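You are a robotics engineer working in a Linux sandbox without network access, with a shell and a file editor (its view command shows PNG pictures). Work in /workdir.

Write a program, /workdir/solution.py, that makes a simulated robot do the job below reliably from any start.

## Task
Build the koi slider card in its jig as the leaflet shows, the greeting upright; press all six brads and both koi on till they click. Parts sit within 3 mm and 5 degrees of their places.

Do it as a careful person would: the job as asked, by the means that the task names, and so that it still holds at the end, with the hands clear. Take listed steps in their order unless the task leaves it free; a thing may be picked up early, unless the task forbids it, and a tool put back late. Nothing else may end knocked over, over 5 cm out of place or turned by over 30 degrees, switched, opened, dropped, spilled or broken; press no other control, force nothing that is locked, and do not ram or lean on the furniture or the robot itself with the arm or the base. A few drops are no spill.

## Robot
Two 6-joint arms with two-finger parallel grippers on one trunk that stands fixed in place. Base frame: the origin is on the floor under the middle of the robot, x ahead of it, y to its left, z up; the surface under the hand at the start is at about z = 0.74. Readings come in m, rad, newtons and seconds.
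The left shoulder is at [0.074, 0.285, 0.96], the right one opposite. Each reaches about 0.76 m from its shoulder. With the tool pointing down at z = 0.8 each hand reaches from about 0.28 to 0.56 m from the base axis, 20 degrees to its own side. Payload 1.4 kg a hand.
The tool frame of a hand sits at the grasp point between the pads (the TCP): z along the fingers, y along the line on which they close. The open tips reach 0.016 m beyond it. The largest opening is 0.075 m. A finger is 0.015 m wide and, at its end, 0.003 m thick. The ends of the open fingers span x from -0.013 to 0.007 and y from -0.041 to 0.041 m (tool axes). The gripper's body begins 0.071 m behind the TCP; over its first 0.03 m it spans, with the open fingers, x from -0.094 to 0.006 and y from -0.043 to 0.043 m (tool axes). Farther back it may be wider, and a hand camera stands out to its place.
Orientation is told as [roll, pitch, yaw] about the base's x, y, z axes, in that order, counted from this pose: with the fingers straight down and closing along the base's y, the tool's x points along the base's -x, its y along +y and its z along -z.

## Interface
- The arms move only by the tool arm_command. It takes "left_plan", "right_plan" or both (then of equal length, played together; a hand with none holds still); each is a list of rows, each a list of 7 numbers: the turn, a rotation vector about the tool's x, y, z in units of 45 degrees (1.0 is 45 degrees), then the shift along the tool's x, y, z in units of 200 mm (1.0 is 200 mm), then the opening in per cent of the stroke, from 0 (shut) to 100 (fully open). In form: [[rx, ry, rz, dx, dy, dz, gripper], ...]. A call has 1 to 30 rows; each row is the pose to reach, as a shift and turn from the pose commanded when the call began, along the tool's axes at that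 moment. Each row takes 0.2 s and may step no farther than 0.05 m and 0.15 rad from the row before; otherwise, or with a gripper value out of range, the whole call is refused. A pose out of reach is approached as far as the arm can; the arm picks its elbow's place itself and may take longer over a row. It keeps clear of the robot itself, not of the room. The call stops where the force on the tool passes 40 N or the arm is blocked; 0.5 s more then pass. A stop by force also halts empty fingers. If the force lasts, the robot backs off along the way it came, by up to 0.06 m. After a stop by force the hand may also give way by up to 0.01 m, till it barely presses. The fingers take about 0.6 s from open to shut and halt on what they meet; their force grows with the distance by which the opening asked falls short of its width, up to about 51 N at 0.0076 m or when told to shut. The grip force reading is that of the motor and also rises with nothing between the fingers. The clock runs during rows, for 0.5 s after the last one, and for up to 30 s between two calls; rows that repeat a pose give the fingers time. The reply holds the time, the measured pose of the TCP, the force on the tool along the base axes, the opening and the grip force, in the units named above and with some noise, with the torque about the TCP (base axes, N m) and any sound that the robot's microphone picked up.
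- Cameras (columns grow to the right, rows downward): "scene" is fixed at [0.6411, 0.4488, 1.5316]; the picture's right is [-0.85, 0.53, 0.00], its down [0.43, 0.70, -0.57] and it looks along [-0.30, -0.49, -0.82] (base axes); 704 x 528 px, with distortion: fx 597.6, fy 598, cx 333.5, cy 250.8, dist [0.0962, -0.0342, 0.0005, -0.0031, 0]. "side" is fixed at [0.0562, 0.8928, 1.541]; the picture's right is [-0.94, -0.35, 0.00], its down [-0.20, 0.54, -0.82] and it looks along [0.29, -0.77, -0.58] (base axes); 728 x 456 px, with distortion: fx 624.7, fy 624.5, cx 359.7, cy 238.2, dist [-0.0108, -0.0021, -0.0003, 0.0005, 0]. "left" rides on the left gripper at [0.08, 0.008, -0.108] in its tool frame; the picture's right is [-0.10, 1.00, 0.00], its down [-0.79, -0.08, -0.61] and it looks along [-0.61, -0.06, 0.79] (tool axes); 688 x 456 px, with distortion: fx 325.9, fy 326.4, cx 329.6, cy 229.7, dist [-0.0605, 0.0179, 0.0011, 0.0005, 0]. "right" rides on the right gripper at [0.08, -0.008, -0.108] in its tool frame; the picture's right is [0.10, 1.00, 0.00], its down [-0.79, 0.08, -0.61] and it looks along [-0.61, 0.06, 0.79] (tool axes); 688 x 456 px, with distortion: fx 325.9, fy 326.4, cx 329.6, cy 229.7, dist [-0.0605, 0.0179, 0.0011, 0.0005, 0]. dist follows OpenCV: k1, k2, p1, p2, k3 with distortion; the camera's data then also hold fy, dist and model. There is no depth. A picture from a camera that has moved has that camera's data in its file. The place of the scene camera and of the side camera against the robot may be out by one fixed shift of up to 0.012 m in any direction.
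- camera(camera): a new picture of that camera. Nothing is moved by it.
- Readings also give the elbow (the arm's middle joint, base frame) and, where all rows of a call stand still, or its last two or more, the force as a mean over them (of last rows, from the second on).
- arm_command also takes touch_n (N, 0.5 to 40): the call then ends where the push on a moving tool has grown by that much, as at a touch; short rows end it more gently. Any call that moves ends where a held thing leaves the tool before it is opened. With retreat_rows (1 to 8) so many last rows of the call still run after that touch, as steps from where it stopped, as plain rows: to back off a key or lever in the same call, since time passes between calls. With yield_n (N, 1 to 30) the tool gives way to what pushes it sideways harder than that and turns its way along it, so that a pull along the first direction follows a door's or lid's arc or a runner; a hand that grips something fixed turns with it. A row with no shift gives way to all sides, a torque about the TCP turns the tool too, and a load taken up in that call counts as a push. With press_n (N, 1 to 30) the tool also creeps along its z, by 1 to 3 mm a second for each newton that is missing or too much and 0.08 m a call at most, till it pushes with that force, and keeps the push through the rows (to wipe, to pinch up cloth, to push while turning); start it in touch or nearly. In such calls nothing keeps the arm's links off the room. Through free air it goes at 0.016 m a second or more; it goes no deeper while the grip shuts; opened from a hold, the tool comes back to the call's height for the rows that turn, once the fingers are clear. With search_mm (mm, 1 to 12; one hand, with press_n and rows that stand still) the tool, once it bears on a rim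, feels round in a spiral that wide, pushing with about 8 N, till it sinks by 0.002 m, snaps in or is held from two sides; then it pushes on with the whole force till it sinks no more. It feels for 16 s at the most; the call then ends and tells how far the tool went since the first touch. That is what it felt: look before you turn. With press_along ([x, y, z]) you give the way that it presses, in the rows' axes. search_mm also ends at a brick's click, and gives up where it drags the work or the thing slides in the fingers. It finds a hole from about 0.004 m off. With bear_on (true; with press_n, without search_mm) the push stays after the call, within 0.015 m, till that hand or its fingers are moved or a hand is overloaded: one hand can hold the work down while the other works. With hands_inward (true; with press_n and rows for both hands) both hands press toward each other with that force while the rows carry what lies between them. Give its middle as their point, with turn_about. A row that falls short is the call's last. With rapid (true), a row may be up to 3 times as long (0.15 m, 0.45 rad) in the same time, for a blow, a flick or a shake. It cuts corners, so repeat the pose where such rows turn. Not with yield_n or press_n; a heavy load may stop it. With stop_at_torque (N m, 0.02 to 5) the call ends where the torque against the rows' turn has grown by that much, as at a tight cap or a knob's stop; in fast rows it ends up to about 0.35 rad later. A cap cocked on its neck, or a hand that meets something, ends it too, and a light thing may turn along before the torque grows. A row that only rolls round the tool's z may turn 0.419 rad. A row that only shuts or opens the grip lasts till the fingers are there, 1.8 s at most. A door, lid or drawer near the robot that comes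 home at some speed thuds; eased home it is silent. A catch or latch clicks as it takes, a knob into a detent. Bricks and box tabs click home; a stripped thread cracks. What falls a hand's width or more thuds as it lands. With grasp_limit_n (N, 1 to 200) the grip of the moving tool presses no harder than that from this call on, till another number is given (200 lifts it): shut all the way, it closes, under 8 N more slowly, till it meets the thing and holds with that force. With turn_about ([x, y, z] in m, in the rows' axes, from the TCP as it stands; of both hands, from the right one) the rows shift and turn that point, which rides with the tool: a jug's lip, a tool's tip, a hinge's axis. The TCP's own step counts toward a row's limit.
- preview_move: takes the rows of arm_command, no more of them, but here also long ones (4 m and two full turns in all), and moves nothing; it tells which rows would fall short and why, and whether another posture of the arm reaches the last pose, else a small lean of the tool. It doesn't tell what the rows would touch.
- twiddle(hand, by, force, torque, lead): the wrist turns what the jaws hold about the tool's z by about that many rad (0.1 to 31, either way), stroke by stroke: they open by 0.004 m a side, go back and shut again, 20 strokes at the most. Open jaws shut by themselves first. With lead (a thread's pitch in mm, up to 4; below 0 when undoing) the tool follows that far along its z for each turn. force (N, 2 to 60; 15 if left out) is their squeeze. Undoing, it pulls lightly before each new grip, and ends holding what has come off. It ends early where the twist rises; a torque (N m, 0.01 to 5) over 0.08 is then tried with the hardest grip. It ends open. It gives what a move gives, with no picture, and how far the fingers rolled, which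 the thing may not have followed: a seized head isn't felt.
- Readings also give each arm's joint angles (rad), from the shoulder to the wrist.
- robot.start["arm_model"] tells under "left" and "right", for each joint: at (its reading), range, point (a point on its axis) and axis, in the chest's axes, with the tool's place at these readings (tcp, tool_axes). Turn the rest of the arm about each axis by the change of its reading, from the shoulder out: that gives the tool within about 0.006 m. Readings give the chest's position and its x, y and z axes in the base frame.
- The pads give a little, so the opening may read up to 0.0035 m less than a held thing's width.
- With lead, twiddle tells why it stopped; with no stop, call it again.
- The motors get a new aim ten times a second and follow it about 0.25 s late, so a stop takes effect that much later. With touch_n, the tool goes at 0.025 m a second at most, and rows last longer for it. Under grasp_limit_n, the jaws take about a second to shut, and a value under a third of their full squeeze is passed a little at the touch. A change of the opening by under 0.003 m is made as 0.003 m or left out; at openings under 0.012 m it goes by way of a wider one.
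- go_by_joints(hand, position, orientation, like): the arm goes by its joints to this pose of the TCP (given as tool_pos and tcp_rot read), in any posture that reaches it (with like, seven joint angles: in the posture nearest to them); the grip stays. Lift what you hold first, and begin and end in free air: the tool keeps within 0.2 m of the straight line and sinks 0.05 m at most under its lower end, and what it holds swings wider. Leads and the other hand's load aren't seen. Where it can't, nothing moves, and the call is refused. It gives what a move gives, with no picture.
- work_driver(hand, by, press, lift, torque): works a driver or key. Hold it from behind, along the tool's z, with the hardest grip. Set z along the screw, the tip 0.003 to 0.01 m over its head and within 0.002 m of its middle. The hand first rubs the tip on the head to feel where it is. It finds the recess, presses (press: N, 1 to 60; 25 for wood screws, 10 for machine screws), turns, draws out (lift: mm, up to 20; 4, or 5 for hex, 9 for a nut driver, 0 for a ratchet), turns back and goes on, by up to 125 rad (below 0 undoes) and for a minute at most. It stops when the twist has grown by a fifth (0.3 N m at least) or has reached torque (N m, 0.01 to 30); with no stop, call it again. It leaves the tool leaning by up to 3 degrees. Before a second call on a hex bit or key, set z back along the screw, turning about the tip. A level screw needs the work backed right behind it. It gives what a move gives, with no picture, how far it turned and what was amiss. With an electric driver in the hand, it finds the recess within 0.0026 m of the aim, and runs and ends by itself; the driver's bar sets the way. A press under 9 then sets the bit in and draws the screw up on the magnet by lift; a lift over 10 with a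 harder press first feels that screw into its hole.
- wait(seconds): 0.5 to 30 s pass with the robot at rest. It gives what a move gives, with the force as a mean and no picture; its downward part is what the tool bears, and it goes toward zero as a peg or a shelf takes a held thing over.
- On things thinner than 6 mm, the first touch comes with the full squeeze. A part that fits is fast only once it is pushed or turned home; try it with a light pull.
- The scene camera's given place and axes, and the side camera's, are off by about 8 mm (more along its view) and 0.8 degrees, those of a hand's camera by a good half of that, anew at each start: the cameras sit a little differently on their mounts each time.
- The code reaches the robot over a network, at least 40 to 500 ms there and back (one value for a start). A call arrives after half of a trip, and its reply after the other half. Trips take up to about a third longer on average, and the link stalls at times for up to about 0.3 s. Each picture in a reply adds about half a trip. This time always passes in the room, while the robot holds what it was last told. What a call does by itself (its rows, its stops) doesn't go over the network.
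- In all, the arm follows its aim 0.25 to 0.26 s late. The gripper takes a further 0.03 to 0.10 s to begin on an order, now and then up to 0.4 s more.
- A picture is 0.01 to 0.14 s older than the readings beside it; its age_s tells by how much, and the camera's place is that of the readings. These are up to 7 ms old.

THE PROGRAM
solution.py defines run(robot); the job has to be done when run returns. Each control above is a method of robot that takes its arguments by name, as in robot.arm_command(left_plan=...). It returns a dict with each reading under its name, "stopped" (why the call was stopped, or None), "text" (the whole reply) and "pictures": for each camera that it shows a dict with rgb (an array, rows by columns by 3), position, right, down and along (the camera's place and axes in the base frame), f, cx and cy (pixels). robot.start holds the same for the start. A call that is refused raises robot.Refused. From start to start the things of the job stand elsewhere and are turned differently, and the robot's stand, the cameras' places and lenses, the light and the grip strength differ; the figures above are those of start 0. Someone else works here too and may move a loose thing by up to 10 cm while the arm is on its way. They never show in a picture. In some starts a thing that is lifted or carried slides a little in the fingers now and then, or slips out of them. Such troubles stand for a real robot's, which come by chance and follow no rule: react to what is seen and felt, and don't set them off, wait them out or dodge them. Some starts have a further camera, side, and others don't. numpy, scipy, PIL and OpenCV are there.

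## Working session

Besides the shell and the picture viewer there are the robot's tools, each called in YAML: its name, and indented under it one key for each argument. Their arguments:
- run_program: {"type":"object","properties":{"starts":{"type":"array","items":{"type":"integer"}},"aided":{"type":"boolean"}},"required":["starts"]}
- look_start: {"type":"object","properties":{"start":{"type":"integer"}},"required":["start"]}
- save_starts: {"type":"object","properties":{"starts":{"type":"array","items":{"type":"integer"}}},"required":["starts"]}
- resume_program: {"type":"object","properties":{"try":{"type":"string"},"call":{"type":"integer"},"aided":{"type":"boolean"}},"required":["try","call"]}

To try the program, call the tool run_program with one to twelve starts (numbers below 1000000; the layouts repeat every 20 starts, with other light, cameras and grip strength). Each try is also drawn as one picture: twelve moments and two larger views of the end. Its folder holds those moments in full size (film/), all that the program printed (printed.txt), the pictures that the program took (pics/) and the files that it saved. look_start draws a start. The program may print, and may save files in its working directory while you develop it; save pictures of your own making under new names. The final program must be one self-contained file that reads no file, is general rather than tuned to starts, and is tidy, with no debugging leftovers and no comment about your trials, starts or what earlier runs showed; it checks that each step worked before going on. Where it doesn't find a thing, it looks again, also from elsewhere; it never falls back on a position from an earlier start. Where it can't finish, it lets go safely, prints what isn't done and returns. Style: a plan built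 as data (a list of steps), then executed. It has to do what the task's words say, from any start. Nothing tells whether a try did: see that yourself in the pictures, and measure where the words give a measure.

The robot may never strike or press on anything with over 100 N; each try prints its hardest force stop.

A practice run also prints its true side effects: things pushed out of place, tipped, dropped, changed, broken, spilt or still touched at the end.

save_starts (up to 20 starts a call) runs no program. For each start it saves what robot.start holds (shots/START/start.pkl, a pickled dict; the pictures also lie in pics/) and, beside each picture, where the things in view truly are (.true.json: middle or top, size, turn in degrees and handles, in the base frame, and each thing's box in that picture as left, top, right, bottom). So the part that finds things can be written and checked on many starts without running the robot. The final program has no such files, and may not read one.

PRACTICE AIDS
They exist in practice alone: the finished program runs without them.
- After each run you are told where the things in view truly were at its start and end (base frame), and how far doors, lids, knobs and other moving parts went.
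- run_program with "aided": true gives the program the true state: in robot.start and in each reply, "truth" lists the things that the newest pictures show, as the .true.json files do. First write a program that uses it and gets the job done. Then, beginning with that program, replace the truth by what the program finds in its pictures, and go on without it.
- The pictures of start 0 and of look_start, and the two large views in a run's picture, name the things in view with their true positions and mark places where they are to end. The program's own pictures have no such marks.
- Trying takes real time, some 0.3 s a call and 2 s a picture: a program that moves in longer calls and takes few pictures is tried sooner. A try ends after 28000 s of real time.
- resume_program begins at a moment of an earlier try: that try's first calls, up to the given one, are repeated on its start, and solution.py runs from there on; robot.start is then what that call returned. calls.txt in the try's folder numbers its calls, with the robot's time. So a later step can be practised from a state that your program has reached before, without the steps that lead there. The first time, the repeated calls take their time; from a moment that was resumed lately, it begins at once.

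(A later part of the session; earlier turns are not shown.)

```bash
cd /workdir/src; cat e_scene.py
```

```text
# ---------------------------------------------------------------- finding things

@dataclass(frozen=True)
class Grip:
    width: float                 # between the pads
    tips: tuple = (-1.5, 0.45)   # how far over the part's underside the fingertips may end, best first
    offsets: tuple = (0,)        # where along the part's length their middle may be
    yaws: tuple = (90, 270)      # of the tool, in degrees
    cost: float = 0.0
    roll_cost: float = 0.0       # for a part that the pads of a rolled tool would cock


@dataclass(frozen=True)
class Kind:
    count: int
    turns: float                 # the turn after which it looks the same; 0 if round
    heights: tuple               # at which it may lie
    grips: list
    drop: float = 0.0            # how far over its seat it may be let go

    @property
    def width(self):
        return self.grips[0].width

    @property
    def long(self):
        return len(self.grips[0].offsets) > 1


LOW, RACKED = (0, -BOARD_THICK), (RAIL_TOP, 0, -BOARD_THICK)
ALONG = (0, -22, 22, -32, 32, -45, 45, -60, 60)
BESIDE_NOTCH = [Grip(42, offsets=(-29, 29, -45, 45, -60, 60))]
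KINDS = {
    'strip': Kind(3, np.pi, RACKED, [Grip(16, offsets=ALONG)], 9),
    'mint band': Kind(1, 2 * np.pi, RACKED, BESIDE_NOTCH, 7),
    'teal band': Kind(1, np.pi, RACKED, BESIDE_NOTCH, 7),
    'blue band': Kind(1, 2 * np.pi, RACKED, BESIDE_NOTCH, 7),
    'banner': Kind(1, np.pi, RACKED, [Grip(20, offsets=ALONG)], 4),
    'lily pad': Kind(2, 0, RACKED, [Grip(33, yaws=tuple(np.linspace(90, 450, 14, endpoint=False)))], 4),
    'koi': Kind(2, 2 * np.pi, (8,) + LOW, [Grip(23.6, (4,), (-4,)), Grip(50, (3,), (3,), (0, 180), cost=0.6)]),
    'slider': Kind(2, 0, LOW, [Grip(10, (6.5,), roll_cost=4)]),
    'brad': Kind(6, 0, LOW, [Grip(14, (1.6, 3.1, 4.4))]),
}
WORK_AREA = ((BOARD_X[0] - 120, LEAFLET_FOOT), (BOARD_Y[0] - 120, BOARD_Y[1] + 120))
BRAD_MIDDLE = (0, 0, 4.5)
# A brad stands, lies on its head, lies on its side or leans on an edge; each with how unlikely that is.
BRAD_RESTS = [(np.eye(3), 0), (turn((np.pi, 0, 0)), 3)] + [
    (turn((0, 0, yaw)) @ turn((slant, 0, 0)), odds)
    for slant, odds in ((np.pi / 2, 4), (0.7, 8)) for yaw in np.radians(np.arange(0, 360, 10))]
LEVEL = spread(20, 20, 0.3, 0.002, 0.002, 0.3)
# Tool poses from which the left hand looks the board over: x, y, z, yaw, lean. The right mirrors them.
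SURVEY = [(-60, 60, 190, 0, 0), (-130, 230, 170, 0, 0.2), (-40, 320, 130, 0, -0.25),
          (-40, 260, 150, 1.57, 0), (-40, 110, 130, 1.57, 0.3), (0, 20, 70, 1.57, -0.3),
          (-40, 90, 130, -1.57, -0.3), (0, -20, 70, -1.57, 0.3), (-150, 60, 70, -0.8, 0), (20, 60, 70, 0, -0.4)]


def lay_brad(outlines, heights, relief):
    """The misfit and the pose of the resting brad that suits these outlines best."""
    turns, odds = map(np.array, zip(*BRAD_RESTS))
    corners, found = turns @ SHAPES['brad'][0][0].T, []
    slope = np.vstack([weights @ normals for normals, _, weights in outlines])
    misses = np.vstack([weights @ (offsets - (normals @ corners).max(2)).T for normals, offsets, weights in outlines])
    for height in heights:
        z = height - corners[:, 2].min(1)
        rest = misses - slope[:, 2:] * z
        xy = np.linalg.lstsq(slope[:, :2], rest, rcond=None)[0]
        under = relief.at((xy.T + (turns @ BRAD_MIDDLE)[:, :2])[:, None] + ring(4)) - height
        borne = (np.abs(under).min(1) < 1.5) & (under.max(1) < 2.5)
        misfit = ((slope[:, :2] @ xy - rest) ** 2).sum(0) / len(outlines) + odds + 20 * ~borne
        k = misfit.argmin()
        found.append((misfit[k], frame((*xy[:, k], z[k]), Rotation.from_matrix(turns[k]).as_rotvec())))
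    return min(found, key=lambda option: option[0])


class Scene:
    """What lies where on the board, as the hands' cameras have shown it."""

    def __init__(self, robot):
        self.robot = robot
        self.arms = []
        self.arms += [Arm(robot, side, self.arms) for side in ('left', 'right')]
        self.jig = Thing('jig', jig(), np.eye(4))
        self.loose, self.built = [], []
        self.held, self.in_hand, self.working, self.lost = None, None, None, None

    @property
    def things(self):
        return [self.jig] + self.built + self.loose

    def park(self, arm):
        self.rise(arm, 110)
        arm.travel(arm.parking(arm.sign))

    def rise(self, arm, height):
        """Lifts the tool straight up to this height, or as near to it as the arm reaches.

        After a stop the robot's aim is known only once the hand hangs free again.
        """
        tool = arm.tool
        goals = np.array([raised(tool, lift) for lift in np.arange(height - tool[2, 3], 2, -10)])
        if len(goals):
            reached = arm.solve(goals, arm.angles, arm.true)[1]
            if reached.any():
                arm.move(goals[reached][0])
        if arm.adrift:
            arm.play([arm.command] * 3)
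            arm.command, arm.adrift = arm.reading, False
            self.rise(arm, height)

    def use(self, arm):
        if self.working not in (arm, None):
            self.park(self.working)
        self.working = arm

    def find_board(self):
        """Finds the card roughly; if the first pictures miss it, again with the arms drawn in."""
        pictures = self.robot.start['pictures']
        for _ in range(3):
            hits = []
            for picture in pictures.values():
                view = View(picture)
                view.pose = self.arms[0].stand @ view.pose
                hits.append(view.find_card(((50, 950), (-650, 650)), np.radians(np.arange(-40, 41, 4))))
            score, pose = max(hits, key=lambda hit: hit[0])
            located = score > 0.6
            for arm in self.arms:
                if located:
                    arm.stand = inv(pose) @ arm.stand
                self.park(arm)
            if located:
                return
            pictures = {name: self.robot.camera(camera=name)['pictures'][name] for name in pictures}
        raise Trouble('the base card is not in sight')

    def look(self, arm, landmarks=()):
        """Takes a picture with the hand's camera and finds that camera's pose from what is fixed and the landmarks."""
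        view = arm.picture()
        if arm.width > STROKE - 1 and len(arm.eyes) < 9:
            arm.sight_fingers(view)
        view.hide(arm.hand())
        view.hide(arm.ledge())
        expected, doubt = view.pose, arm.camera_doubt()
        if not arm.records:
            score, pose = view.find_card(((-220, 220), (-220, 220)), np.radians(np.arange(-12, 13, 2)))
            if score < 0.45:
                return None
            view.pose = inv(pose) @ view.pose
        self.follow_hand(arm)
        view.balance(self.things)
        unsure, first = 8 * np.sqrt(np.trace(doubt[:3, :3])), view.pose
        fixed = [thing for thing in (self.jig, *self.built, *landmarks) if thing is not self.held]
        fit = view.fit(self.things, fixed, view, doubt, [reach for reach in (25, 15, 9, 5) if reach < unsure] + [4, 3], expected)
        if fit.support < 0.65:
            view.pose = first
            wider = view.fit(self.things, fixed, view, 6 * doubt, (20, 12, 7, 4, 3), expected)
            fit = wider if wider.support > fit.support + 0.08 else fit
        view.pose = fit.pose
        if fit.seen > 30 and fit.support > 0.5:
            arm.learn(fit)
        elif unsure > 20 or fit.seen > 100 and fit.support < 0.35:
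            return None
        else:
            view.pose = expected
        self.follow_hand(arm)
        return view

    def follow_hand(self, arm):
        if self.held:
            self.held.pose = arm.tool @ self.in_hand

    def others(self, part):
        return [thing for thing in self.things if thing is not part]

    def around(self, part, margin, headroom):
        """The relief of all but the part. A band tips off its strip at a touch, so it counts as so much higher."""
        return Relief([replace(thing, pose=raised(thing.pose, headroom * thing.kind.endswith('band')))
                       for thing in self.others(part)], margin)

    def fit_part(self, view, part, doubt, reaches):
        if not KINDS[part.kind].turns:
            doubt = doubt * np.outer(*[(1, 1, 1, 0.1, 0.1, 0.001)] * 2)
        return view.fit(self.others(part) + [part], [part], part, doubt, reaches)

    def measure(self, view, part, relief):
        """Fits a level part to the picture at each height where something bears it; keeps the best."""
        start, best = part.pose, Fit(part.pose, np.zeros((6, 6)), 0, 0.0)
        footprint = np.linspace(0, 0.8, 25)[:, None, None] * put(inv(start), part.corners())
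        ray = put(start, (0, 0, 3)) - view.pose[:3, 3]
        heights = {*KINDS[part.kind].heights, round(float(relief.at(put(start, footprint)).max()))}
        for height in sorted(heights, key=lambda height: abs(height - start[2, 3])):
            part.pose = moved(start, ray * (height - start[2, 3]) / ray[2])
            fit = self.fit_part(view, part, LEVEL, (12, 6, 3, 3))
            under = relief.at(put(part.pose, footprint))
            borne = np.abs(under - height).min() < 2.5 and under.max() < height + 2.5
            if not borne:
                fit.support *= 0.7
            if fit.support * fit.seen / (fit.seen + 5) >= best.support * best.seen / (best.seen + 5) * 1.05:
                best = fit
            if borne and fit.support > 0.9:
                break
        part.pose = best.pose
        if part.kind == 'banner' and self.sure(best) and view.reading_way(part.pose) < -0.05:
            part.pose = part.pose @ frame(vector=(0, 0, np.pi))
        return best

    @staticmethod
    def sure(fit):
        return (fit.seen >= 25 and fit.support > 0.65
                and np.linalg.eigvalsh(inv(inv(fit.information + inv(LEVEL))[:2, :2]))[0] > 2)

    def missing(self):
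        kinds = [thing.kind for thing in self.things]
        return [name for name, kind in KINDS.items() if kinds.count(name) < kind.count]

    def update(self, view):
        """Measures the loose parts anew, forgets those that are gone and adds those not known yet."""
        self.update_brads(view)
        for part in [part for part in self.loose if part.kind != 'brad' and part is not self.held]:
            seen, before = len(view.edges(self.things, [part])[0]), part.pose
            if seen >= max(25, 0.5 * part.seen):
                fit = self.measure(view, part, Relief(self.others(part)))
                if self.sure(fit):
                    part.seen = fit.seen
                else:
                    part.pose = before
                    if fit.support < 0.4 and seen >= 35:
                        self.loose.remove(part)
        for name in self.missing():
            if name != 'brad':
                self.discover(view, name)

    def update_brads(self, view):
        """Gives each outline of a brad to the known brad that it suits, or to a new one."""
        brads = [part for part in self.loose if part.kind == 'brad' and part is not self.held]
        rest = [thing for thing in self.things if thing not in brads]
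        relief, sighted, pinned = Relief(rest), [], [part for part in self.built if part.kind == 'brad']
        for place, outline in view.brads(rest):
            near = [brad for brad in brads if norm(brad.pose[:2, 3] - place[:2]) < 30 and brad not in sighted]
            heights = {*LOW, *relief.at(place + np.c_[ring(8), np.zeros(24)]).clip(None, 13)}
            options = [(*lay_brad(brad.outlines[-7:] + [outline], heights, relief), brad) for brad in near]
            misfit, pose, brad = min(options, key=lambda option: option[0], default=(np.inf, None, None))
            if misfit > 45:
                (misfit, pose), brad = lay_brad([outline], heights, relief), Thing('brad', SHAPES['brad'], None)
            inside = all(low < at < high for at, (low, high) in zip(pose[:2, 3], WORK_AREA))
            if misfit < 45 and inside and all(norm(gap(other.pose, pose)[:2]) > 9 for other in sighted + pinned):
                brad.pose = pose
                brad.outlines.append(outline)
                sighted.append(brad)
        for brad in sighted:
            if brad not in brads:
                self.loose = [part for part in self.loose if part in sighted or part not in brads
                              or norm(gap(part.pose, brad.pose)[:2]) > 11] + [brad]

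    def discover(self, view, name):
        kind = KINDS[name]
        grain, step = (2.5, 5) if kind.long else (1.5, 15)
        yaws = np.arange(-kind.turns / 2, kind.turns / 2 + 0.01, np.radians(step))
        for pose in view.spot(SHAPES[name], self.things, kind.heights[0], WORK_AREA, yaws, grain):
            part = Thing(name, SHAPES[name], pose)
            fit = self.measure(view, part, Relief(self.things))
            before_robot = put(inv(self.arms[0].base), part.corners())[:, 0].min() > LEDGE_FRONT
            twins = view.draw([other for other in self.things if other.kind == name])[0] > 0
            if self.sure(fit) and before_robot and name in self.missing() and twins[view.draw([part])[0] > 0].mean() < 0.4:
                part.seen = fit.seen
                self.loose.append(part)

    def viewpoint(self, arm, x, y, z, yaw, lean):
        """The survey's pose, drawn in towards the shoulder as far as the arm needs."""
        pose = tool_pose((x, y * arm.sign, z), yaw * arm.sign, lean)
        inward = (put(arm.stand, arm.points[0] + (230, 0, 0)) - pose[:3, 3]) * (1, 1, 0)
        goals = [moved(pose, inward * share) for share in np.linspace(0, 1, 11)]
        angles, reached = arm.postures(goals)
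        reached &= angles[:, 2] > Arm.EASY_BEND
        return goals[reached.argmax()] if reached.any() else None

    def views_of(self, point):
        """Yields pictures of a point from up to three sides."""
        yaws = np.radians(np.arange(-180, 180, 30))
        relief, choices = Relief(self.things + [self.arms[0].ledge()], 5), []
        for arm, lean in itertools.product(self.arms, (0, -0.5, 0.5)):
            tools = aloft([tool_pose(point, yaw, lean) for yaw in yaws], OPEN_HAND, 60)
            tools[:, :2, 3] -= tools[:, :2, 2] * ((tools[:, 2, 3] - point[2]) / -tools[:, 2, 2])[:, None]
            costs = posture_costs(arm, tools, relief.room(tools, np.vstack([OPEN_HAND, SIGHT])) > 3)
            choices += [(cost + 2 * (arm is not self.working), yaw, arm, tool)
                        for cost, yaw, tool in zip(costs, yaws, tools) if cost < np.inf]
        for _ in range(3):
            if choices:
                _, yaw, arm, tool = min(choices, key=lambda choice: choice[0])
                choices = [choice for choice in choices if choice[2] is arm and choice[3] is not tool]
                choices = [(cost + 2 * max(np.cos(other - yaw), 0), other, arm, tool) for cost, other, _, tool in choices]
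                self.use(arm)
                self.rise(arm, 60)
                arm.opening = STROKE
                arm.travel(tool)
                view = self.look(arm)
                if view:
                    yield view

    def look_around(self, point):
        for view in self.views_of(point):
            self.update(view)

    def survey(self, sought=None):
        """Looks the whole board over, or only till no part of the sought kind is missing."""
        for arm in sorted(self.arms, key=lambda arm: arm is not self.working):
            self.use(arm)
            self.rise(arm, 70)
            arm.opening = STROKE
            for station in SURVEY:
                goal = self.viewpoint(arm, *station)
                if goal is not None:
                    arm.travel(goal)
                    view = self.look(arm)
                    if view and len(arm.records) > 1:
                        self.update(view)
                        if sought and sought not in self.missing():
                            return
```

```bash
cd /workdir/src; cat f_plan.py
```

```text
# ---------------------------------------------------------------- choosing a move

CARRY_HEIGHT = 42
GAP_TO_PICK, GAP_TO_LEAVE, GREATEST_DROP = 8, 5, 5.5
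SPINS = np.array([frame(vector=(0, 0, spin)) for spin in np.radians(np.arange(0, 360, 15))])
# Tilts in degrees at which a brad is let go to right it, and the cost of the work that is then left.
RIGHTING = {0: 0, 15: 0.1, 28: 0.4, 90: 4, 100: 4.3, 108: 4.8}
# How far along the tool's z the middle of a brad may lie while it is turned, and what that costs.
TURNING_DEPTHS = {13: 0, 15: 0.2}
# Points of the pads (x and z) and heights along a brad at which the two may meet, and what they cost.
PINCHES = {(0, 13): 0, (0, 14.5): 0.2, (5, 14.5): 0.3, (-5, 14.5): 0.3, (-6, 11): 0.4}
PINCH_HEIGHTS = {4.5: 0, 7: 0.2, 2: 0.3, 9: 0.9}
# Its holes let a long part go onto its pins tipped towards the robot, which lengthens the reach.
SLANT, SLANT_COST = frame(vector=(0, np.radians(-10), 0)), 3
# A long part is shoved with two fingers, so that it does not turn.
SHOVE_LENGTHS, SHOVE_OPENINGS = (70, 35), {False: 0, True: 58}


@dataclass
class Move:
    arm: Arm
    part: Thing
    hold: np.ndarray             # the tool's pose in the part's frame
    width: float                 # between the pads
    seat: np.ndarray             # the part's pose at the end
    cost: float
    action: str = 'set down'     # to be gripped anew; or 'seat' it for good, or 'shove' it without a grip
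    origin: np.ndarray = None    # the part's pose when it was gripped


def tilt_cost(lean, roll):
    return 0.4 * abs(lean) + 1.5 * np.maximum(lean, 0) ** 2 + 2.6 * abs(roll)


def tilts(lean_step, rolls):
    """Pairs of the tool's lean and roll, the most upright first."""
    pairs = itertools.product(np.arange(-40, 51, lean_step), np.union1d(rolls, np.negative(rolls)))
    return sorted(np.radians(list(pairs)), key=lambda pair: tilt_cost(*pair))


def level_holds(grip):
    """Yields the holds for a level part and their costs, tilt by tilt of the tool."""
    for lean, roll in tilts(10, (0, 6, 10, 14, 18)):
        found = []
        for yaw, offset, (rank, tip) in itertools.product(np.radians(grip.yaws), grip.offsets, enumerate(grip.tips)):
            pose = tool_pose((0, 0, 0), yaw, lean, roll)
            ends = put(pose, [[(x, s * grip.width / 2, PAD_END) for x in (-PAD_HALF, PAD_HALF)] for s in (-1, 1)])
            corner = ends[:, ends[0, :, 2].argmin()]
            middle = (ends.mean((0, 1)) + corner.mean(0) * abs(lean)) / (1 + abs(lean))
            pose = moved(pose, (-middle[0], offset - middle[1], tip - corner[:, 2].max()))
            end = put(inv(pose), (0, 87 * np.sign(pose[1, 0]), 3))
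            end_unseen = len(grip.offsets) > 1 and 80 - end[0] < 0.1 * (108 + end[2])
            found.append((pose, abs(offset) / 100 + rank + end_unseen + grip.cost + grip.roll_cost * abs(roll)))
        yield tilt_cost(lean, roll) + grip.cost, *map(np.array, zip(*found))


def turning_holds():
    """Holds on a brad's middle, across its axis, from all round the closing line."""
    for depth, cost in TURNING_DEPTHS.items():
        holds = np.array([tool_pose(BRAD_MIDDLE, np.pi / 2, lean) @ frame((0, 0, -depth))
                          for lean in np.radians(np.arange(0, 360, 5))])
        yield cost, holds, np.full(len(holds), cost)


def pinching_holds():
    """Yields holds with one point of the pads on the origin, tilt by tilt of the tool."""
    for lean, roll in tilts(5, (0, 5, 10, 15, 20)):
        holds = [tool_pose((0, 0, 0), 0, lean, roll) @ frame((-x, 0, -z)) for x, z in PINCHES]
        yield tilt_cost(lean, roll), np.array(holds), np.array(list(PINCHES.values()))


def alike(name, poses):
    """These poses and, of a slider or a brad, all turns of them about its axis."""
    poses = np.reshape(poses, (-1, 1, 4, 4))
    return (poses @ SPINS if name in ('slider', 'brad') else poses).reshape(-1, 4, 4)


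def aloft(tools, points, height=CARRY_HEIGHT):
    """The tool poses lifted till these points, in the tool's frame, are all that high."""
    tools = np.array(tools)
    tools[..., 2, 3] = height - (tools[..., 2, :3] @ points.T).min(-1)
    return tools


def posture_costs(arm, tools, usable):
    """What it costs the arm to take each of these tool poses and the pose above it."""
    costs = np.full(len(tools), np.inf)
    usable = usable & arm.may_reach(tools)
    if usable.any():
        tools = np.vstack([tools[usable], arm.off_ledge(aloft(tools[usable], OPEN_HAND))])
        angles, reached = arm.postures(tools)
        cramped = np.clip((10 - arm.leeway(tools)) / 25, 0, None)
        slack = np.minimum(angles - arm.limits[:, 0], arm.limits[:, 1] - angles).min(1)
        stretch = 2 * np.clip((Arm.EASY_BEND - angles[:, 2]) / 0.25, 0, None) ** 2
        cost = np.clip(0.25 - slack, 0, 1) + stretch + cramped + 0.05 * np.abs(angles[:, 5])
        for failed in arm.failures:
            cost += 0.6 * (norm(gap(tools, failed) * (1, 1, 1, 50, 50, 50), axis=1) < 15)
        cost[~reached] = np.inf
        costs[usable] = cost.reshape(2, -1).max(0)
    return costs


def hand_cost(tools):
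    return tilt_cost(np.arctan2(-tools[:, 2, 0], -tools[:, 2, 2]), np.arcsin(tools[:, 2, 1].clip(-1, 1))) / 2


def may_hold(arm, tools):
    return arm.may_reach(tools) & (abs(tools[:, 2, 1]) < 0.35)


def release_costs(arm, tools, relief, width, greatest_drop):
    """What it costs to let go at these tool poses, or as far above them as the fingers need."""
    points = np.vstack([hand_points(width + more) for more in (0, GAP_TO_LEAVE)])
    drop, possible = np.full(len(tools), np.inf), may_hold(arm, tools)
    drop[possible] = np.clip(0.5 - relief.room(tools[possible], points), 0, None)
    tools, usable = tools.copy(), drop <= greatest_drop
    tools[usable, 2, 3] += drop[usable]
    return posture_costs(arm, tools, usable) + drop / 10 + hand_cost(tools)


def grip_costs(arm, part, tools, reliefs, width):
    """What it costs to grip at these tool poses; it costs more where it is tight, askew or out of sight."""
    points = np.vstack([hand_points(width + more) for more in (0, GAP_TO_PICK)])
    skew = abs(np.sin(2 * np.arccos((tools[:, :3, 1] @ part.pose[:3, 2]).clip(-1, 1)))) / 2
    usable, (close, wide) = may_hold(arm, tools) & (skew < 0.35), reliefs
    usable[usable] = close.room(tools[usable], points) > 0.4
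    costs = posture_costs(arm, tools, usable)
    usable = costs < np.inf
    costs[usable] += 1.0 * (wide.room(tools[usable], points) < 0.4) + 1.5 * (wide.room(tools[usable], SIGHT) < 0)
    return 0.6 * costs + hand_cost(tools) + 2 * skew * (tilt(part.pose) > 0.2)


def choose_move(scene, starts, seats, holds, width, greatest_drop, seat_costs=0.0, least=np.inf):
    """The cheapest way for one arm to take a part from one of its poses in starts to one of the seats."""
    best = None
    around = {part: (Relief(scene.others(part), 1), Relief(scene.others(part) + [scene.arms[0].ledge()], 4))
              for part in starts}
    at_seat = Relief([thing for thing in scene.things if thing not in starts or len(starts) > 1], 1)
    for floor, ways, way_costs in holds:
        if floor > least:
            break
        for arm in scene.arms:
            if not may_hold(arm, (seats[:, None] @ ways).reshape(-1, 4, 4)).any():
                continue
            grips = [(part, grip) for part, poses in starts.items() for grip in poses[:, None] @ ways]
            picking = np.hstack([grip_costs(arm, part, (poses[:, None] @ ways).reshape(-1, 4, 4), around[part], width)
                                 for part, poses in starts.items()]).reshape(len(grips), -1)
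            picking += way_costs + 0.1 * (arm is not scene.working)
            worthy = np.flatnonzero(picking.min(0) < least)
            if not len(worthy):
                continue
            releases = seats[:, None] @ ways[worthy]
            placing = release_costs(arm, releases.reshape(-1, 4, 4), at_seat, width, greatest_drop)
            placing = (placing.reshape(len(seats), -1).T + seat_costs).T
            costs = picking[:, worthy] + placing.min(0)
            i, j = np.unravel_index(costs.argmin(), costs.shape)
            if costs[i, j] < least:
                (part, grip), least = grips[i], costs[i, j]
                hold = inv(part.pose) @ grip[worthy[j]]
                best = Move(arm, part, hold, width, releases[placing[:, j].argmin(), j] @ inv(hold), least)
    return best


def carry(scene, parts, seats, greatest_drop, seat_costs=0.0, least=np.inf):
    """The cheapest way to take one of these level parts to one of the seats."""
    name, best = parts[0].kind, None
    for grip in KINDS[name].grips:
        best = choose_move(scene, {part: alike(name, part.pose) for part in parts}, alike(name, seats), level_holds(grip),
                           grip.width, greatest_drop, seat_costs, best.cost if best else least) or best
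    return best


def free_places(scene, part):
    """Level poses at which the part can be set down: in the racks, or where the arms reach the board best."""
    kind, others = KINDS[part.kind], scene.others(part)
    corners = np.vstack([corners for corners, _ in part.solids])
    footprint = (np.linspace(0, 1, 25)[:, None, None] * corners).reshape(-1, 3)
    relief = Relief(others, 12 if kind.long else 22)
    places = [frame((x, y, 0)) for x in range(-175, 71, 35) for y in range(-315, 316, 35)]
    places = [place for place in places if relief.at(put(place, footprint)).max() <= 0]
    chosen = []
    for side in (-1, 1):
        handy = put(scene.arms[0].base, (390, 130 * side, TABLE_HEIGHT))
        places.sort(key=lambda place: norm(place[:3, 3] - handy))
        chosen, places = chosen + places[:2], places[2:]
    relief = Relief(others, 12)
    for ((near, far), y), inward in itertools.product(RACKS, (20, 0)) if kind.long else ():
        racked = [frame((x, y - inward * np.sign(y), RAIL_TOP)) for x in np.arange(near + kind.width / 2, far - 30, 10)]
        chosen += [place for place in racked if relief.at(put(place, footprint)).max() <= RAIL_TOP + 0.5][:4:3]
    return chosen


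def resting_place(scene, arm, origin):
    """Where the held part can be put down as it is gripped. A small part is not balanced on its stand again."""
    part = scene.held
    places = np.array([origin, *alike(part.kind, free_places(scene, part))])
    costs = release_costs(arm, places @ inv(scene.in_hand), Relief(scene.others(part), 1), arm.width, GREATEST_DROP)
    costs[0] += -0.5 if KINDS[part.kind].long else 2
    return places[costs.argmin()]


def righting_move(scene, brad):
    """Stands a tipped brad up, or lays it ready for that; if no grip allows either, moves it as it lies."""
    places = free_places(scene, brad)
    ends = [(frame(place[:3, 3], (0, 0, np.radians(yaw))) @ frame(vector=(np.radians(slant * sign), 0, 0)), cost)
            for place in places[::2] for sign in (-1, 1) for slant, cost in RIGHTING.items()
            for yaw in (range(0, 360, 30) if slant < 45 else (90, 270))]
    seats, costs = map(np.array, zip(*ends))
    seats[:, 2, 3] = -(seats[:, 2, :3] @ brad.solids[0][0].T).min(1)
    move = choose_move(scene, {brad: alike('brad', brad.pose)}, seats, turning_holds(), KINDS['brad'].width,
                       GREATEST_DROP, costs)
    return move or shift(scene, [brad], places)


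def shift(scene, parts, places):
    """Takes one of the parts, as it lies, to one of the places. A brad is pinched wherever the pads get at it."""
    if parts[0].kind != 'brad':
        return carry(scene, parts, places, GREATEST_DROP)
    best = None
    for brad, (height, cost) in itertools.product(parts, PINCH_HEIGHTS.items()):
        point = put(brad.pose, (0, 0, height))
        seats = [raised(place, point[2] - brad.corners()[:, 2].min()) for place in places]
        best = choose_move(scene, {brad: alike('brad', frame(point))}, alike('brad', seats), pinching_holds(),
                           KINDS['brad'].width, GREATEST_DROP, cost, best.cost if best else np.inf) or best
    return best


def shoving_holds(long):
    """Tool poses with a point of the fingers' camera side on or just over the origin, and that side facing along -x."""
    holds = []
    for lean, roll, depth in itertools.product(range(0, 50, 5), (0,) if long else range(-55, 56, 5), (6, 9, 12)):
        pose = tool_pose((0, 0, 0), 0, *np.radians((lean, roll))) @ frame((-PAD_HALF, 0, depth - PAD_END))
        holds += [frame((0, 0, lift), (0, 0, -np.arctan2(-pose[1, 0], -pose[0, 0]))) @ pose for lift in (0, 1, 2)]
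    return np.array(holds)


def shove(scene, part):
    """The push along whatever bears it that brings a part, which no hand can grip, nearest to a shoulder."""
    long, corners, best = KINDS[part.kind].long, part.corners(), None
    middle, (bottom, top) = corners.mean(0), np.sort(corners[:, 2])[[0, -1]]
    footprint = middle + (np.linspace(0, 0.8, 25)[:, None, None] * (corners - middle)).reshape(-1, 3)
    ground, around = Relief(scene.others(part)), Relief(scene.others(part), 1)
    holds, points = shoving_holds(long), hand_points(SHOVE_OPENINGS[long])
    lanes = (frame(vector=(0, 0, gap(np.eye(4), part.pose)[5])) @ SPINS[::12]) if long else SPINS
    for arm, lane, length in itertools.product(scene.arms, lanes, SHOVE_LENGTHS):
        way = -lane[:3, 0]
        slides = np.outer(np.arange(0, length + 1, 7), way)
        gain = norm(middle - arm.shoulder) - norm(middle + slides[-1] - arm.shoulder)
        if gain < 10 or abs(ground.at(footprint + slides[:, None]).max(1) - bottom).max() > 2.5:
            continue
        behind = middle + way * (((corners - middle) @ way).min() - 3)
        tools = moved(lane, (*behind[:2], min(top, bottom + 8))) @ holds
        usable = arm.may_reach(tools)
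        for slide in slides:
            usable[usable] = around.room(frame(slide) @ tools[usable], points) > 0.5
        costs = posture_costs(arm, tools, usable) + hand_cost(tools) + tools[:, 2] @ (0, 0, PAD_END, 1) / 5 - gain / 10
        if costs.min() < (best.cost if best else np.inf):
            hold = inv(part.pose) @ tools[costs.argmin()]
            best = Move(arm, part, hold, SHOVE_OPENINGS[long], moved(part.pose, slides[-1]), costs.min(), 'shove')
    return best


def relay(scene, parts, stops, onward, stages):
    """The first move of a way that leads over so many stops at most; onward gives the best move on from some stops."""
    stops, goals = list(stops), []
    while stops and (last := onward(stops)):
        stops.remove(last.part)
        goals.append(last.part.pose)
        if first := shift(scene, parts, goals[-1:]):
            return first
    if goals and stages > 1:
        return relay(scene, parts, stops, lambda stops: shift(scene, stops, goals), stages - 1)
    return None


def level_move(scene, parts, seat):
    """The move that takes a level part to the seat or, where that is awkward or can't be made, to a stop on the way."""
    name, kind, places = parts[0].kind, KINDS[parts[0].kind], free_places(scene, parts[0])
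    seats, costs = ([seat, seat @ SLANT], (0, SLANT_COST)) if kind.long else ([seat], 0)
    direct = carry(scene, parts, seats, kind.drop, costs)
    if direct:
        direct.action = 'seat'
        if direct.cost < 1.5:
            return direct
    elif not shift(scene, parts, places):
        return None
    least, stages = (direct.cost - 0.9, 1) if direct else (np.inf, 2)
    stops = [Thing(name, SHAPES[name], place) for place in places]
    return relay(scene, parts, stops, lambda stops: carry(scene, stops, seats, kind.drop, costs, least), stages) or direct


def next_move(scene, parts, seat):
    """The move that brings one of the parts nearest to sitting at the seat, or None."""
    level = [part for part in parts if part.kind != 'brad' or tilt(part.pose) < 0.2]
    moves = itertools.chain([level_move(scene, level, seat)] if level else [],
                            (righting_move(scene, part) for part in parts if part not in level),
                            (shove(scene, part) for part in parts))
    return next(filter(None, moves), None)
```

```bash
cd /workdir/src; cat b_shapes.py; grep -n "def press" -A22 ../tmp/src_bak2/d_arm.py; grep -n "def press_on" -A26 ../tmp/src_bak2/g_job.py; grep -n PRESS_FORCES ../tmp/src_bak2/g_job.py
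```

```text
# ---------------------------------------------------------------- shapes
# A shape is a list of convex solids, each a pair of its corners and its colour.

# The table and what shows through a hole may have any colour.
COLOURS = dict(any=(130, 137, 133), wood=(190, 165, 110), white=(226, 231, 214),
               blue=(68, 110, 179), teal=(59, 177, 175), mint=(150, 215, 172),
               amber=(248, 194, 120), black=(46, 49, 47), green=(76, 148, 65),
               orange=(222, 112, 45), peach=(225, 190, 135), shade=(125, 115, 90),
               brass=(150, 110, 31), gold=(150, 110, 30), finger=(52, 53, 49))
TABLE_HEIGHT = 740
BOARD_X, BOARD_Y, BOARD_THICK = (-210, 100), (-360, 360), 9
CARD_TOP, RAIL_TOP, PIN_TOP = 3, 10, 19
LEAFLET_FOOT, LEAFLET_SLOPE = 132, 0.45
ROWS = dict(far=44, middle=0, near=-44)
LANES = dict(far=22, near=-22)
PIN_Y = dict(left=74, right=-74)
WORD_GAPS = (33, 4, -18.3)       # along the banner's y, in "GO WITH THE FLOW"
RACKS = (((-41, 89), -245), ((-195, 90), 245))


def prism(outline, low, high):
    return np.array([(x, y, z) for z in (low, high) for x, y in outline], float)


def block(xs, ys, low, high):
    return prism(list(itertools.product(xs, ys)), low, high)


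def ring(radius, x=0, y=0):
    angle = np.arange(24) * np.pi / 12
    return np.c_[x + radius * np.cos(angle), y + radius * np.sin(angle)]


def lathe(profile, x=0, y=0):
    return np.vstack([np.c_[ring(radius, x, y), np.full(24, z)] for radius, z in profile])


def punched(solids, top):
    return solids + [(lathe([(2.4, top + 0.01)], 0, y), 'any') for y in PIN_Y.values()]


def band(colour, near, far):
    ends = [(block((-21, 21), (24.5 * s, 89 * s), 0, 3), colour) for s in (-1, 1)]
    return punched(ends + [(block((near, far), (-25, 25), 0, 3), colour)], 3)


def banner():
    halves = [[(0, -83.5), (10 * s, -87), (10 * s, 87), (0, 83.5)] for s in (-1, 1)]
    return punched([(prism(half, 0, 3), 'white') for half in halves], 3)


def koi():
    """Its origin is under the middle of its socket; its head points along -y."""
    body = np.array([(0.8, -22.2), (3.8, -20), (5.6, -17), (6.7, -13), (6.9, -8), (6.3, -3), (5.1, 3), (3.5, 9),
                     (1.2, 18.2), (-1.9, 18.2), (-3.8, 14), (-5.1, 9), (-6, 3), (-5.9, -3), (-5.4, -8),
                     (-4.5, -13), (-3.2, -17), (-1.7, -20)])
    solids = [(prism(body, 9, 9.01), 'orange'), (prism(body * 1.03, 6, 9), 'peach'),
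              (lathe([(7.5, 0), (7.5, 5.9)]), 'shade'),
              (prism(ring(1) * (3.1, 3.7) + (1.3, -7.5), 9, 9.02), 'white'),
              (prism(ring(1) * (2.5, 3.2) + (-1.1, 4.5), 9, 9.02), 'white')]
    for s in (-1, 1):
        tail = [(0, 16), (2.8 * s, 16.3), (7 * s, 22), (8.9 * s, 28.7), (0, 25.3)]
        fin = [(6 * s, -2), (11.8 * s, -0.8), (10.7 * s, -8), (6 * s, -10.5)]
        solids += [(prism(tail, 6, 8.9), 'peach'), (prism(fin, 6, 8.9), 'peach')]
    return solids


def card():
    top = CARD_TOP
    solids = [(block((-69, 69), (-92, 92), 0, top), 'white')]
    for x, colour in zip(ROWS.values(), ('mint', 'teal', 'blue')):
        solids.append((block((x - 12, x + 12), (-88, 88), top, top + 0.01), colour))
    for x in LANES.values():
        solids.append((prism(np.vstack([ring(8, x, 23), ring(8, x, -23)]), top, top + 0.01), 'amber'))
    return solids


def jig():
    """The board with all that is fixed on it."""
    solids = [(block(BOARD_X, BOARD_Y, -BOARD_THICK, 0), 'wood')] + card()
    for s, t in itertools.product((-1, 1), repeat=2):
        solids += [(block((50 * s, 79 * s), (92.5 * t, 101 * t), 0, 7), 'wood'),
                   (block((69.5 * s, 79 * s), (71 * t, 101 * t), 0, 7), 'wood'),
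                   (block((14 * s, 30 * s), (34.5 * t, 41 * t), CARD_TOP, 6.9), 'white')]
    for (xs, y), side in itertools.product(RACKS, (-45, 45)):
        solids.append((block(xs, (y + side - 4, y + side + 4), 0, RAIL_TOP), 'wood'))
    for x, y in itertools.product((-90, -160), (-190, -290)):
        solids.append((lathe([(11, 0), (11, 8)], x, y), 'wood'))
    for x, y in itertools.product(ROWS.values(), PIN_Y.values()):
        for low, high in ((CARD_TOP, 6.9), (6.9, 9.9), (9.9, 12.9)):
            solids.append((lathe([(2, low), (2, high)], x, y), 'brass'))
        solids.append((lathe([(2, 12.9), (2, 16), (0.6, PIN_TOP)], x, y), 'brass'))
    return solids


SHAPES = {
    'strip': punched([(block((-8, 8), (-85, 85), 0, 4), 'black')], 4),
    'mint band': band('mint', -15.3, 21),
    'teal band': band('teal', -15.3, 15.3),
    'blue band': band('blue', -21, 15.3),
    'banner': banner(),
    'lily pad': [(lathe([(16.8, 0), (16.8, 3)]), 'green'), (lathe([(2.5, 3.01)]), 'any')],
    'slider': [(lathe([(13, 0), (13, 3)]), 'white'), (lathe([(5, 3), (5, 6.9)]), 'white'),
               (lathe([(5, 6.9), (5, 13)]), 'white')],
    'brad': [(lathe([(7, 0), (7, 7.8), (6, 9.8), (3.5, 11.1), (1, 11.5)]), 'gold')],
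    'koi': koi(),
}

STROKE = 75
# Cuts through a finger in the tool's frame: z; x of the camera's side and of the flank;
# y of the outer face and of the flank's inner edge, both counted from the pad.
FINGER = np.array([(16, 5.4, -3.7, 2, 0), (15.06, 7.06, -5.43, 2.52, 0), (0.9, 6.77, -17.72, 5.24, 0),
                   (-11.45, 6.96, -28.85, 7.31, 0.77), (-28.8, 7.25, -42.4, 14.21, 1.4),
                   (-49, 7.22, -66, 22.74, 2), (-66, 9, -93, 28, 2.5)])
PAD_HALF, PAD_THICK, PAD_END = 7.5, 3, 16.5          # a square block within the rounded fingertip
BODY = [(block((-94, 8), (-45, 45), -100, -66), 'finger')]
CAMERA_CASE = ((63, -95), (80, -95), (97, -95), (104, -104), (111, -113), (77, -140))     # x and z of its outline
# Points on the camera's line of sight to the fingertips.
SIGHT = np.linspace((80, 0, -108), (24, 0, -24), 20)
# The plate on which both arms stand, in the robot's frame; it overhangs the table.
LEDGE_FRONT, LEDGE_Z = 165, (785, 860)
LEDGE = [(block((0, LEDGE_FRONT), (-440, 440), *LEDGE_Z), 'finger')]


def fingers(opening):
    cuts = [[(near, 0, z), (near, outer, z), (flank, max(outer, inner), z), (flank, inner, z)]
            for z, near, flank, outer, inner in FINGER]
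    return [((np.array(a + b) + (0, opening / 2, 0)) * (1, s, 1), 'finger')
            for a, b in zip(cuts, cuts[1:]) for s in (-1, 1)]


def hand_points(opening):
    """Points all over the fingers, the gripper's body and its camera, in the tool's frame."""
    levels = np.r_[PAD_END, 13:-12:-3, -16:-67:-10]
    flanks, outers = (np.interp(-levels, -FINGER[:, 0], FINGER[:, i]) for i in (2, 3))
    points = [(x, s * (opening / 2 + y), z) for z, flank, outer in zip(levels, flanks, outers)
              for x in np.linspace(PAD_HALF, min(flank, -PAD_HALF), 6) for y in (0, max(outer, PAD_THICK)) for s in (-1, 1)]
    points += itertools.product(np.linspace(-114, 10, 6), (-45, 0, 45), (-68, -100))
    points += [(x, y, z) for x, z in CAMERA_CASE for y in range(-30, 31, 10)]
    return np.array(points, float)


OPEN_HAND = hand_points(STROKE)


@dataclass(eq=False)
class Thing:
    kind: str
    solids: list
    pose: np.ndarray
    seen: int = 0                                    # how many edge points its last measure rested on
    outlines: list = field(default_factory=list)     # of a brad, since it was last moved

    def corners(self):
        return put(self.pose, np.vstack([corners for corners, _ in self.solids]))


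class Relief:
    """How high things stand over each mm of the table, widened by a margin."""
    CORNER = np.array([-450, -600])

    def __init__(self, things, margin=0):
        self.cells = np.full((1200, 800), -BOARD_THICK, np.float32)
        solids = [put(thing.pose, corners) for thing in things for corners, _ in thing.solids]
        for corners in sorted(solids, key=lambda corners: corners[:, 2].max()):
            flat = ((corners[:, :2] - self.CORNER) * 16).astype(np.int32)
            cv2.fillConvexPoly(self.cells, cv2.convexHull(flat), corners[:, 2].max(), shift=4)
        self.cells = cv2.dilate(self.cells, cv2.getStructuringElement(cv2.MORPH_ELLIPSE, (2 * margin + 1,) * 2))

    def at(self, points):
        index = np.clip(np.rint(points[..., :2] - self.CORNER).astype(int), 0, (799, 1199))
        return self.cells[index[..., 1], index[..., 0]]

    def room(self, poses, points):
        """How far these points clear everything at each pose, the leaning leaflet included."""
        points = np.einsum('nij,kj->nki', poses[:, :3, :3], points) + poses[:, None, :3, 3]
        leaflet = (points[..., 0] - LEAFLET_FOOT) / LEAFLET_SLOPE - BOARD_THICK
        return (points[..., 2] - np.maximum(self.at(points), leaflet)).min(1)

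306:    def press(self, point, force):
307-        """Bears straight down at a point: each joint aims as far ahead as its share of the force asks."""
308-        angles = self.angles
309-        _, axes, points = self.true(angles[None])
310-        torques = -force * np.cross(axes[0], point - points[0])[:, 2]
311-        self.glide(self.nominal((angles + torques / self.STIFFNESS)[None])[0][0], 8)
312-
313-    def relax(self):
314-        self.glide(self.reading, 8)
315-
316-    def grip(self, opening, **options):
317-        self.opening = opening
318-        self.play([self.command], **options)
319-
32:GRIP_FORCE, PRESS_FORCES = 30, (10, 14, 17, 20, 23, 26, 29)
176:            for force in PRESS_FORCES:
```

```bash
cd /workdir/tmp; cat q3.py; cat rd.py; cat lg.sh; cat dev.py | head -120; ls ../runs | grep ^046
```

```text
import glob,re,sys
kind,steps=sys.argv[1],eval(sys.argv[2])
for d in sorted(sum((glob.glob(f'/workdir/runs/{r}_start*') for r in sys.argv[3:]),[])):
    L=open(d+'/log.txt').read().split('\n'); step=None; out=[]
    for l in L:
        m=re.match(r'\s*(\d+) ##### step (\d+)',l)
        if m: step=int(m[2])
        if step not in steps: continue
        if re.match(r'\s*\d+ === ',l):
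            r=re.search(r'release \[(.*?)\]',l); out.append('| (%s)'%','.join('%.0f'%float(x) for x in r[1].split()[3:5]) if r else '|'); gr=0
        m=re.search(r'lower left (\S+) calls (\d+) .* lag (\S+)',l)
        if m and gr and float(m[3])>6 and float(m[1])>0.7: out.append(m[1])
        if re.search(r'grip 0 ',l): gr+=1
        m=re.search(r' press (\d+) F',l)
        if m: out.append('p'+m[1])
        if 'snap' in l or 'click' in l and '>>' in l: out.append('S')
        if 'PRINT' in l: out.append('!')
    print(d[-12:],' '.join(out)[:230])
import sys,pickle
d=sys.argv[1]; st,C=pickle.load(open(f'/workdir/runs/{d}/rec.pkl','rb')); s=sys.argv[2]
for i in range(int(sys.argv[3])-1,int(sys.argv[4])):
    n,kw,r=C[i]
    if n!='camera': print(i+1,len(kw.get(s+'_plan',[])),r[s+'_tool_pos'],r[s+'_tcp_rot'],'F',r[s+'_force'],'q',[x for k,x in enumerate(r[s+'_joint angles']) if k!=2],r['stopped'] or '')
#!/bin/bash
# lg.sh DIR from to [all]
awk -v a=$2 -v b=$3 '$1>=a && $1<=b' /workdir/runs/$1/log.txt | { [ -n "$4" ] && cat || grep -v "stops so far: [0-9]*\(, the hardest at [0-9]* N\)\?$\| cam \|update missing\|grip 75\|PRINT"; } | sed 's/  */ /g; s/the commanded pose.*//; s/ moved / mv /; s/TRUE-est/T/' | cut -c1-150
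import pickle, time, os, builtins
np.set_printoptions(precision=2,suppress=True,linewidth=170)
LOG=[]; T0=time.time()
def log(*a):
    LOG.append('%3d '%REC.n+' '.join(str(x) for x in a))
class Recorder:
    def __init__(s,robot):
        s.r=robot; s.start=robot.start; s.Refused=robot.Refused; s.calls=[]; s.n=0; s.truth=robot.start.get('truth')
    def __getattr__(s,name):
        def f(**kw):
            s.n+=1; rep=getattr(s.r,name)(**kw)
            lite=dict(rep)
            if 'pictures' in rep: lite['pictures']={k:{a:b for a,b in v.items() if a!='rgb'} for k,v in rep['pictures'].items()}
            if rep.get('truth'): s.truth=rep['truth']
            s.calls.append((name,kw,lite))
            extra=[l for l in rep['text'].split('\n') if not l.startswith(('left_','right_','time','chest','left joints','right joints','head pan'))]
            if name!='camera' and extra: log('   >>',' | '.join(extra)[:300])
            return rep
        return f
def fs(v): return '['+' '.join('%g'%(x+0) for x in np.round(v,1))+']'
def f6(d): return fs(np.asarray(d)*([1,1,1,1e3,1e3,1e3] if len(d)==6 else 1))
def p6(T): return fs(np.r_[T[:3,3],np.degrees(Rotation.from_matrix(T[:3,:3]).as_euler('xyz'))])
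_learn=Arm.learn
def learn(self,fit):
    before=self.modelled(self.angles[None],self.faults)[0][0]; b2=self.tool; _learn(self,fit)
    log('cam',self.side,'seen',fit.seen,'sup %.2f'%fit.support,'model err',f6(gap(before,self.tool)),'local err',f6(gap(b2,self.tool)[:3]))
Arm.learn=learn
_run=globals().get('run')
def dev(robot,body):
    global REC
    REC=Recorder(robot)
    try: body(REC)
    except Exception:
        import traceback; log(traceback.format_exc()); print('EXC',traceback.format_exc()[-300:])
    finally:
        log('cpu %.0f real %.0f'%(time.process_time(),time.time()-T0))
        if not type(robot).__name__=='Replay':
            pickle.dump(({k:v for k,v in robot.start.items()},REC.calls),open('rec.pkl','wb')); open('log.txt','w').write('\n'.join(LOG)+'\n')
046_start240
046_start241
046_start242
046_start243
046_start244
046_start245
046_start246
046_start247
046_start248
046_start249
046_start250
046_start251
```

```bash
cd /workdir/tmp; OMP_NUM_THREADS=1 python3 q3.py koi '(17,18)' 046 | cut -c1-260
```

```text
046_start240 | (0,0) 3.3 p16 S p21 | (0,0) p16 S p21
046_start241 | (0,-20) p16 S p21 | (0,-40) 3.1 3.2 2.7 p16 p21 p26 p30 ! | (0,0) p16 p21 p26 p30 ! | (0,-20) ! | (0,-20) p16 S p21
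046_start242 | (0,0) 1.2 p16 S p21 | (0,0) 1.4 p16 p21 p26 p30 ! | (0,-10) 1.1 p16 S p21
046_start243 | (0,-40) 0.9 p16 S p21 | (0,30) ! | (0,30) ! | (0,0) | (0,-40) ! | (0,0) ! | (0,-40) 4.7 p16 S p21
046_start244 | (-8,-40) 4.4 4.7 4.1 4.1 4.0 4.2 4.2 3.9 4.3 4.0 ! | (0,30) p16 S p21 | (0,-30) p16 S p21
046_start245 | (-6,-20) 4.2 4.2 3.4 1.4 p16 S p21 | (0,-10) S p16
046_start246 | (0,-40) S p16 | (-7,-30) | (0,30) 1.2 p16 S p21
046_start247 | (-6,-20) S p16 | (0,-20) 0.8 S p16
046_start248 | (0,30) p16 S p21 | (0,10) p16 S p21
046_start249 | (0,-20) p16 S p21 | (0,-40) p16 S p21
046_start250 | (6,-20) 3.1 2.6 p16 p21 p26 p30 ! | (0,-20) 1.5 p16 S p21 | (0,-40) ! | (0,-40) ! | (0,-40) ! | (0,-40) ! | (0,0) ! | (0,20) ! | (0,-20) ! | (0,0) ! | (0,30) ! | (0,20) ! | (0,-40) ! | (0,0) ! | (0,-20) ! | (0,0) ! ! ! !
046_start251 | (0,30) 5.1 1.6 p16 S p21 | (0,0) p16 p21 p26 p30 ! | (0,20) 2.0 p16 S p21
```

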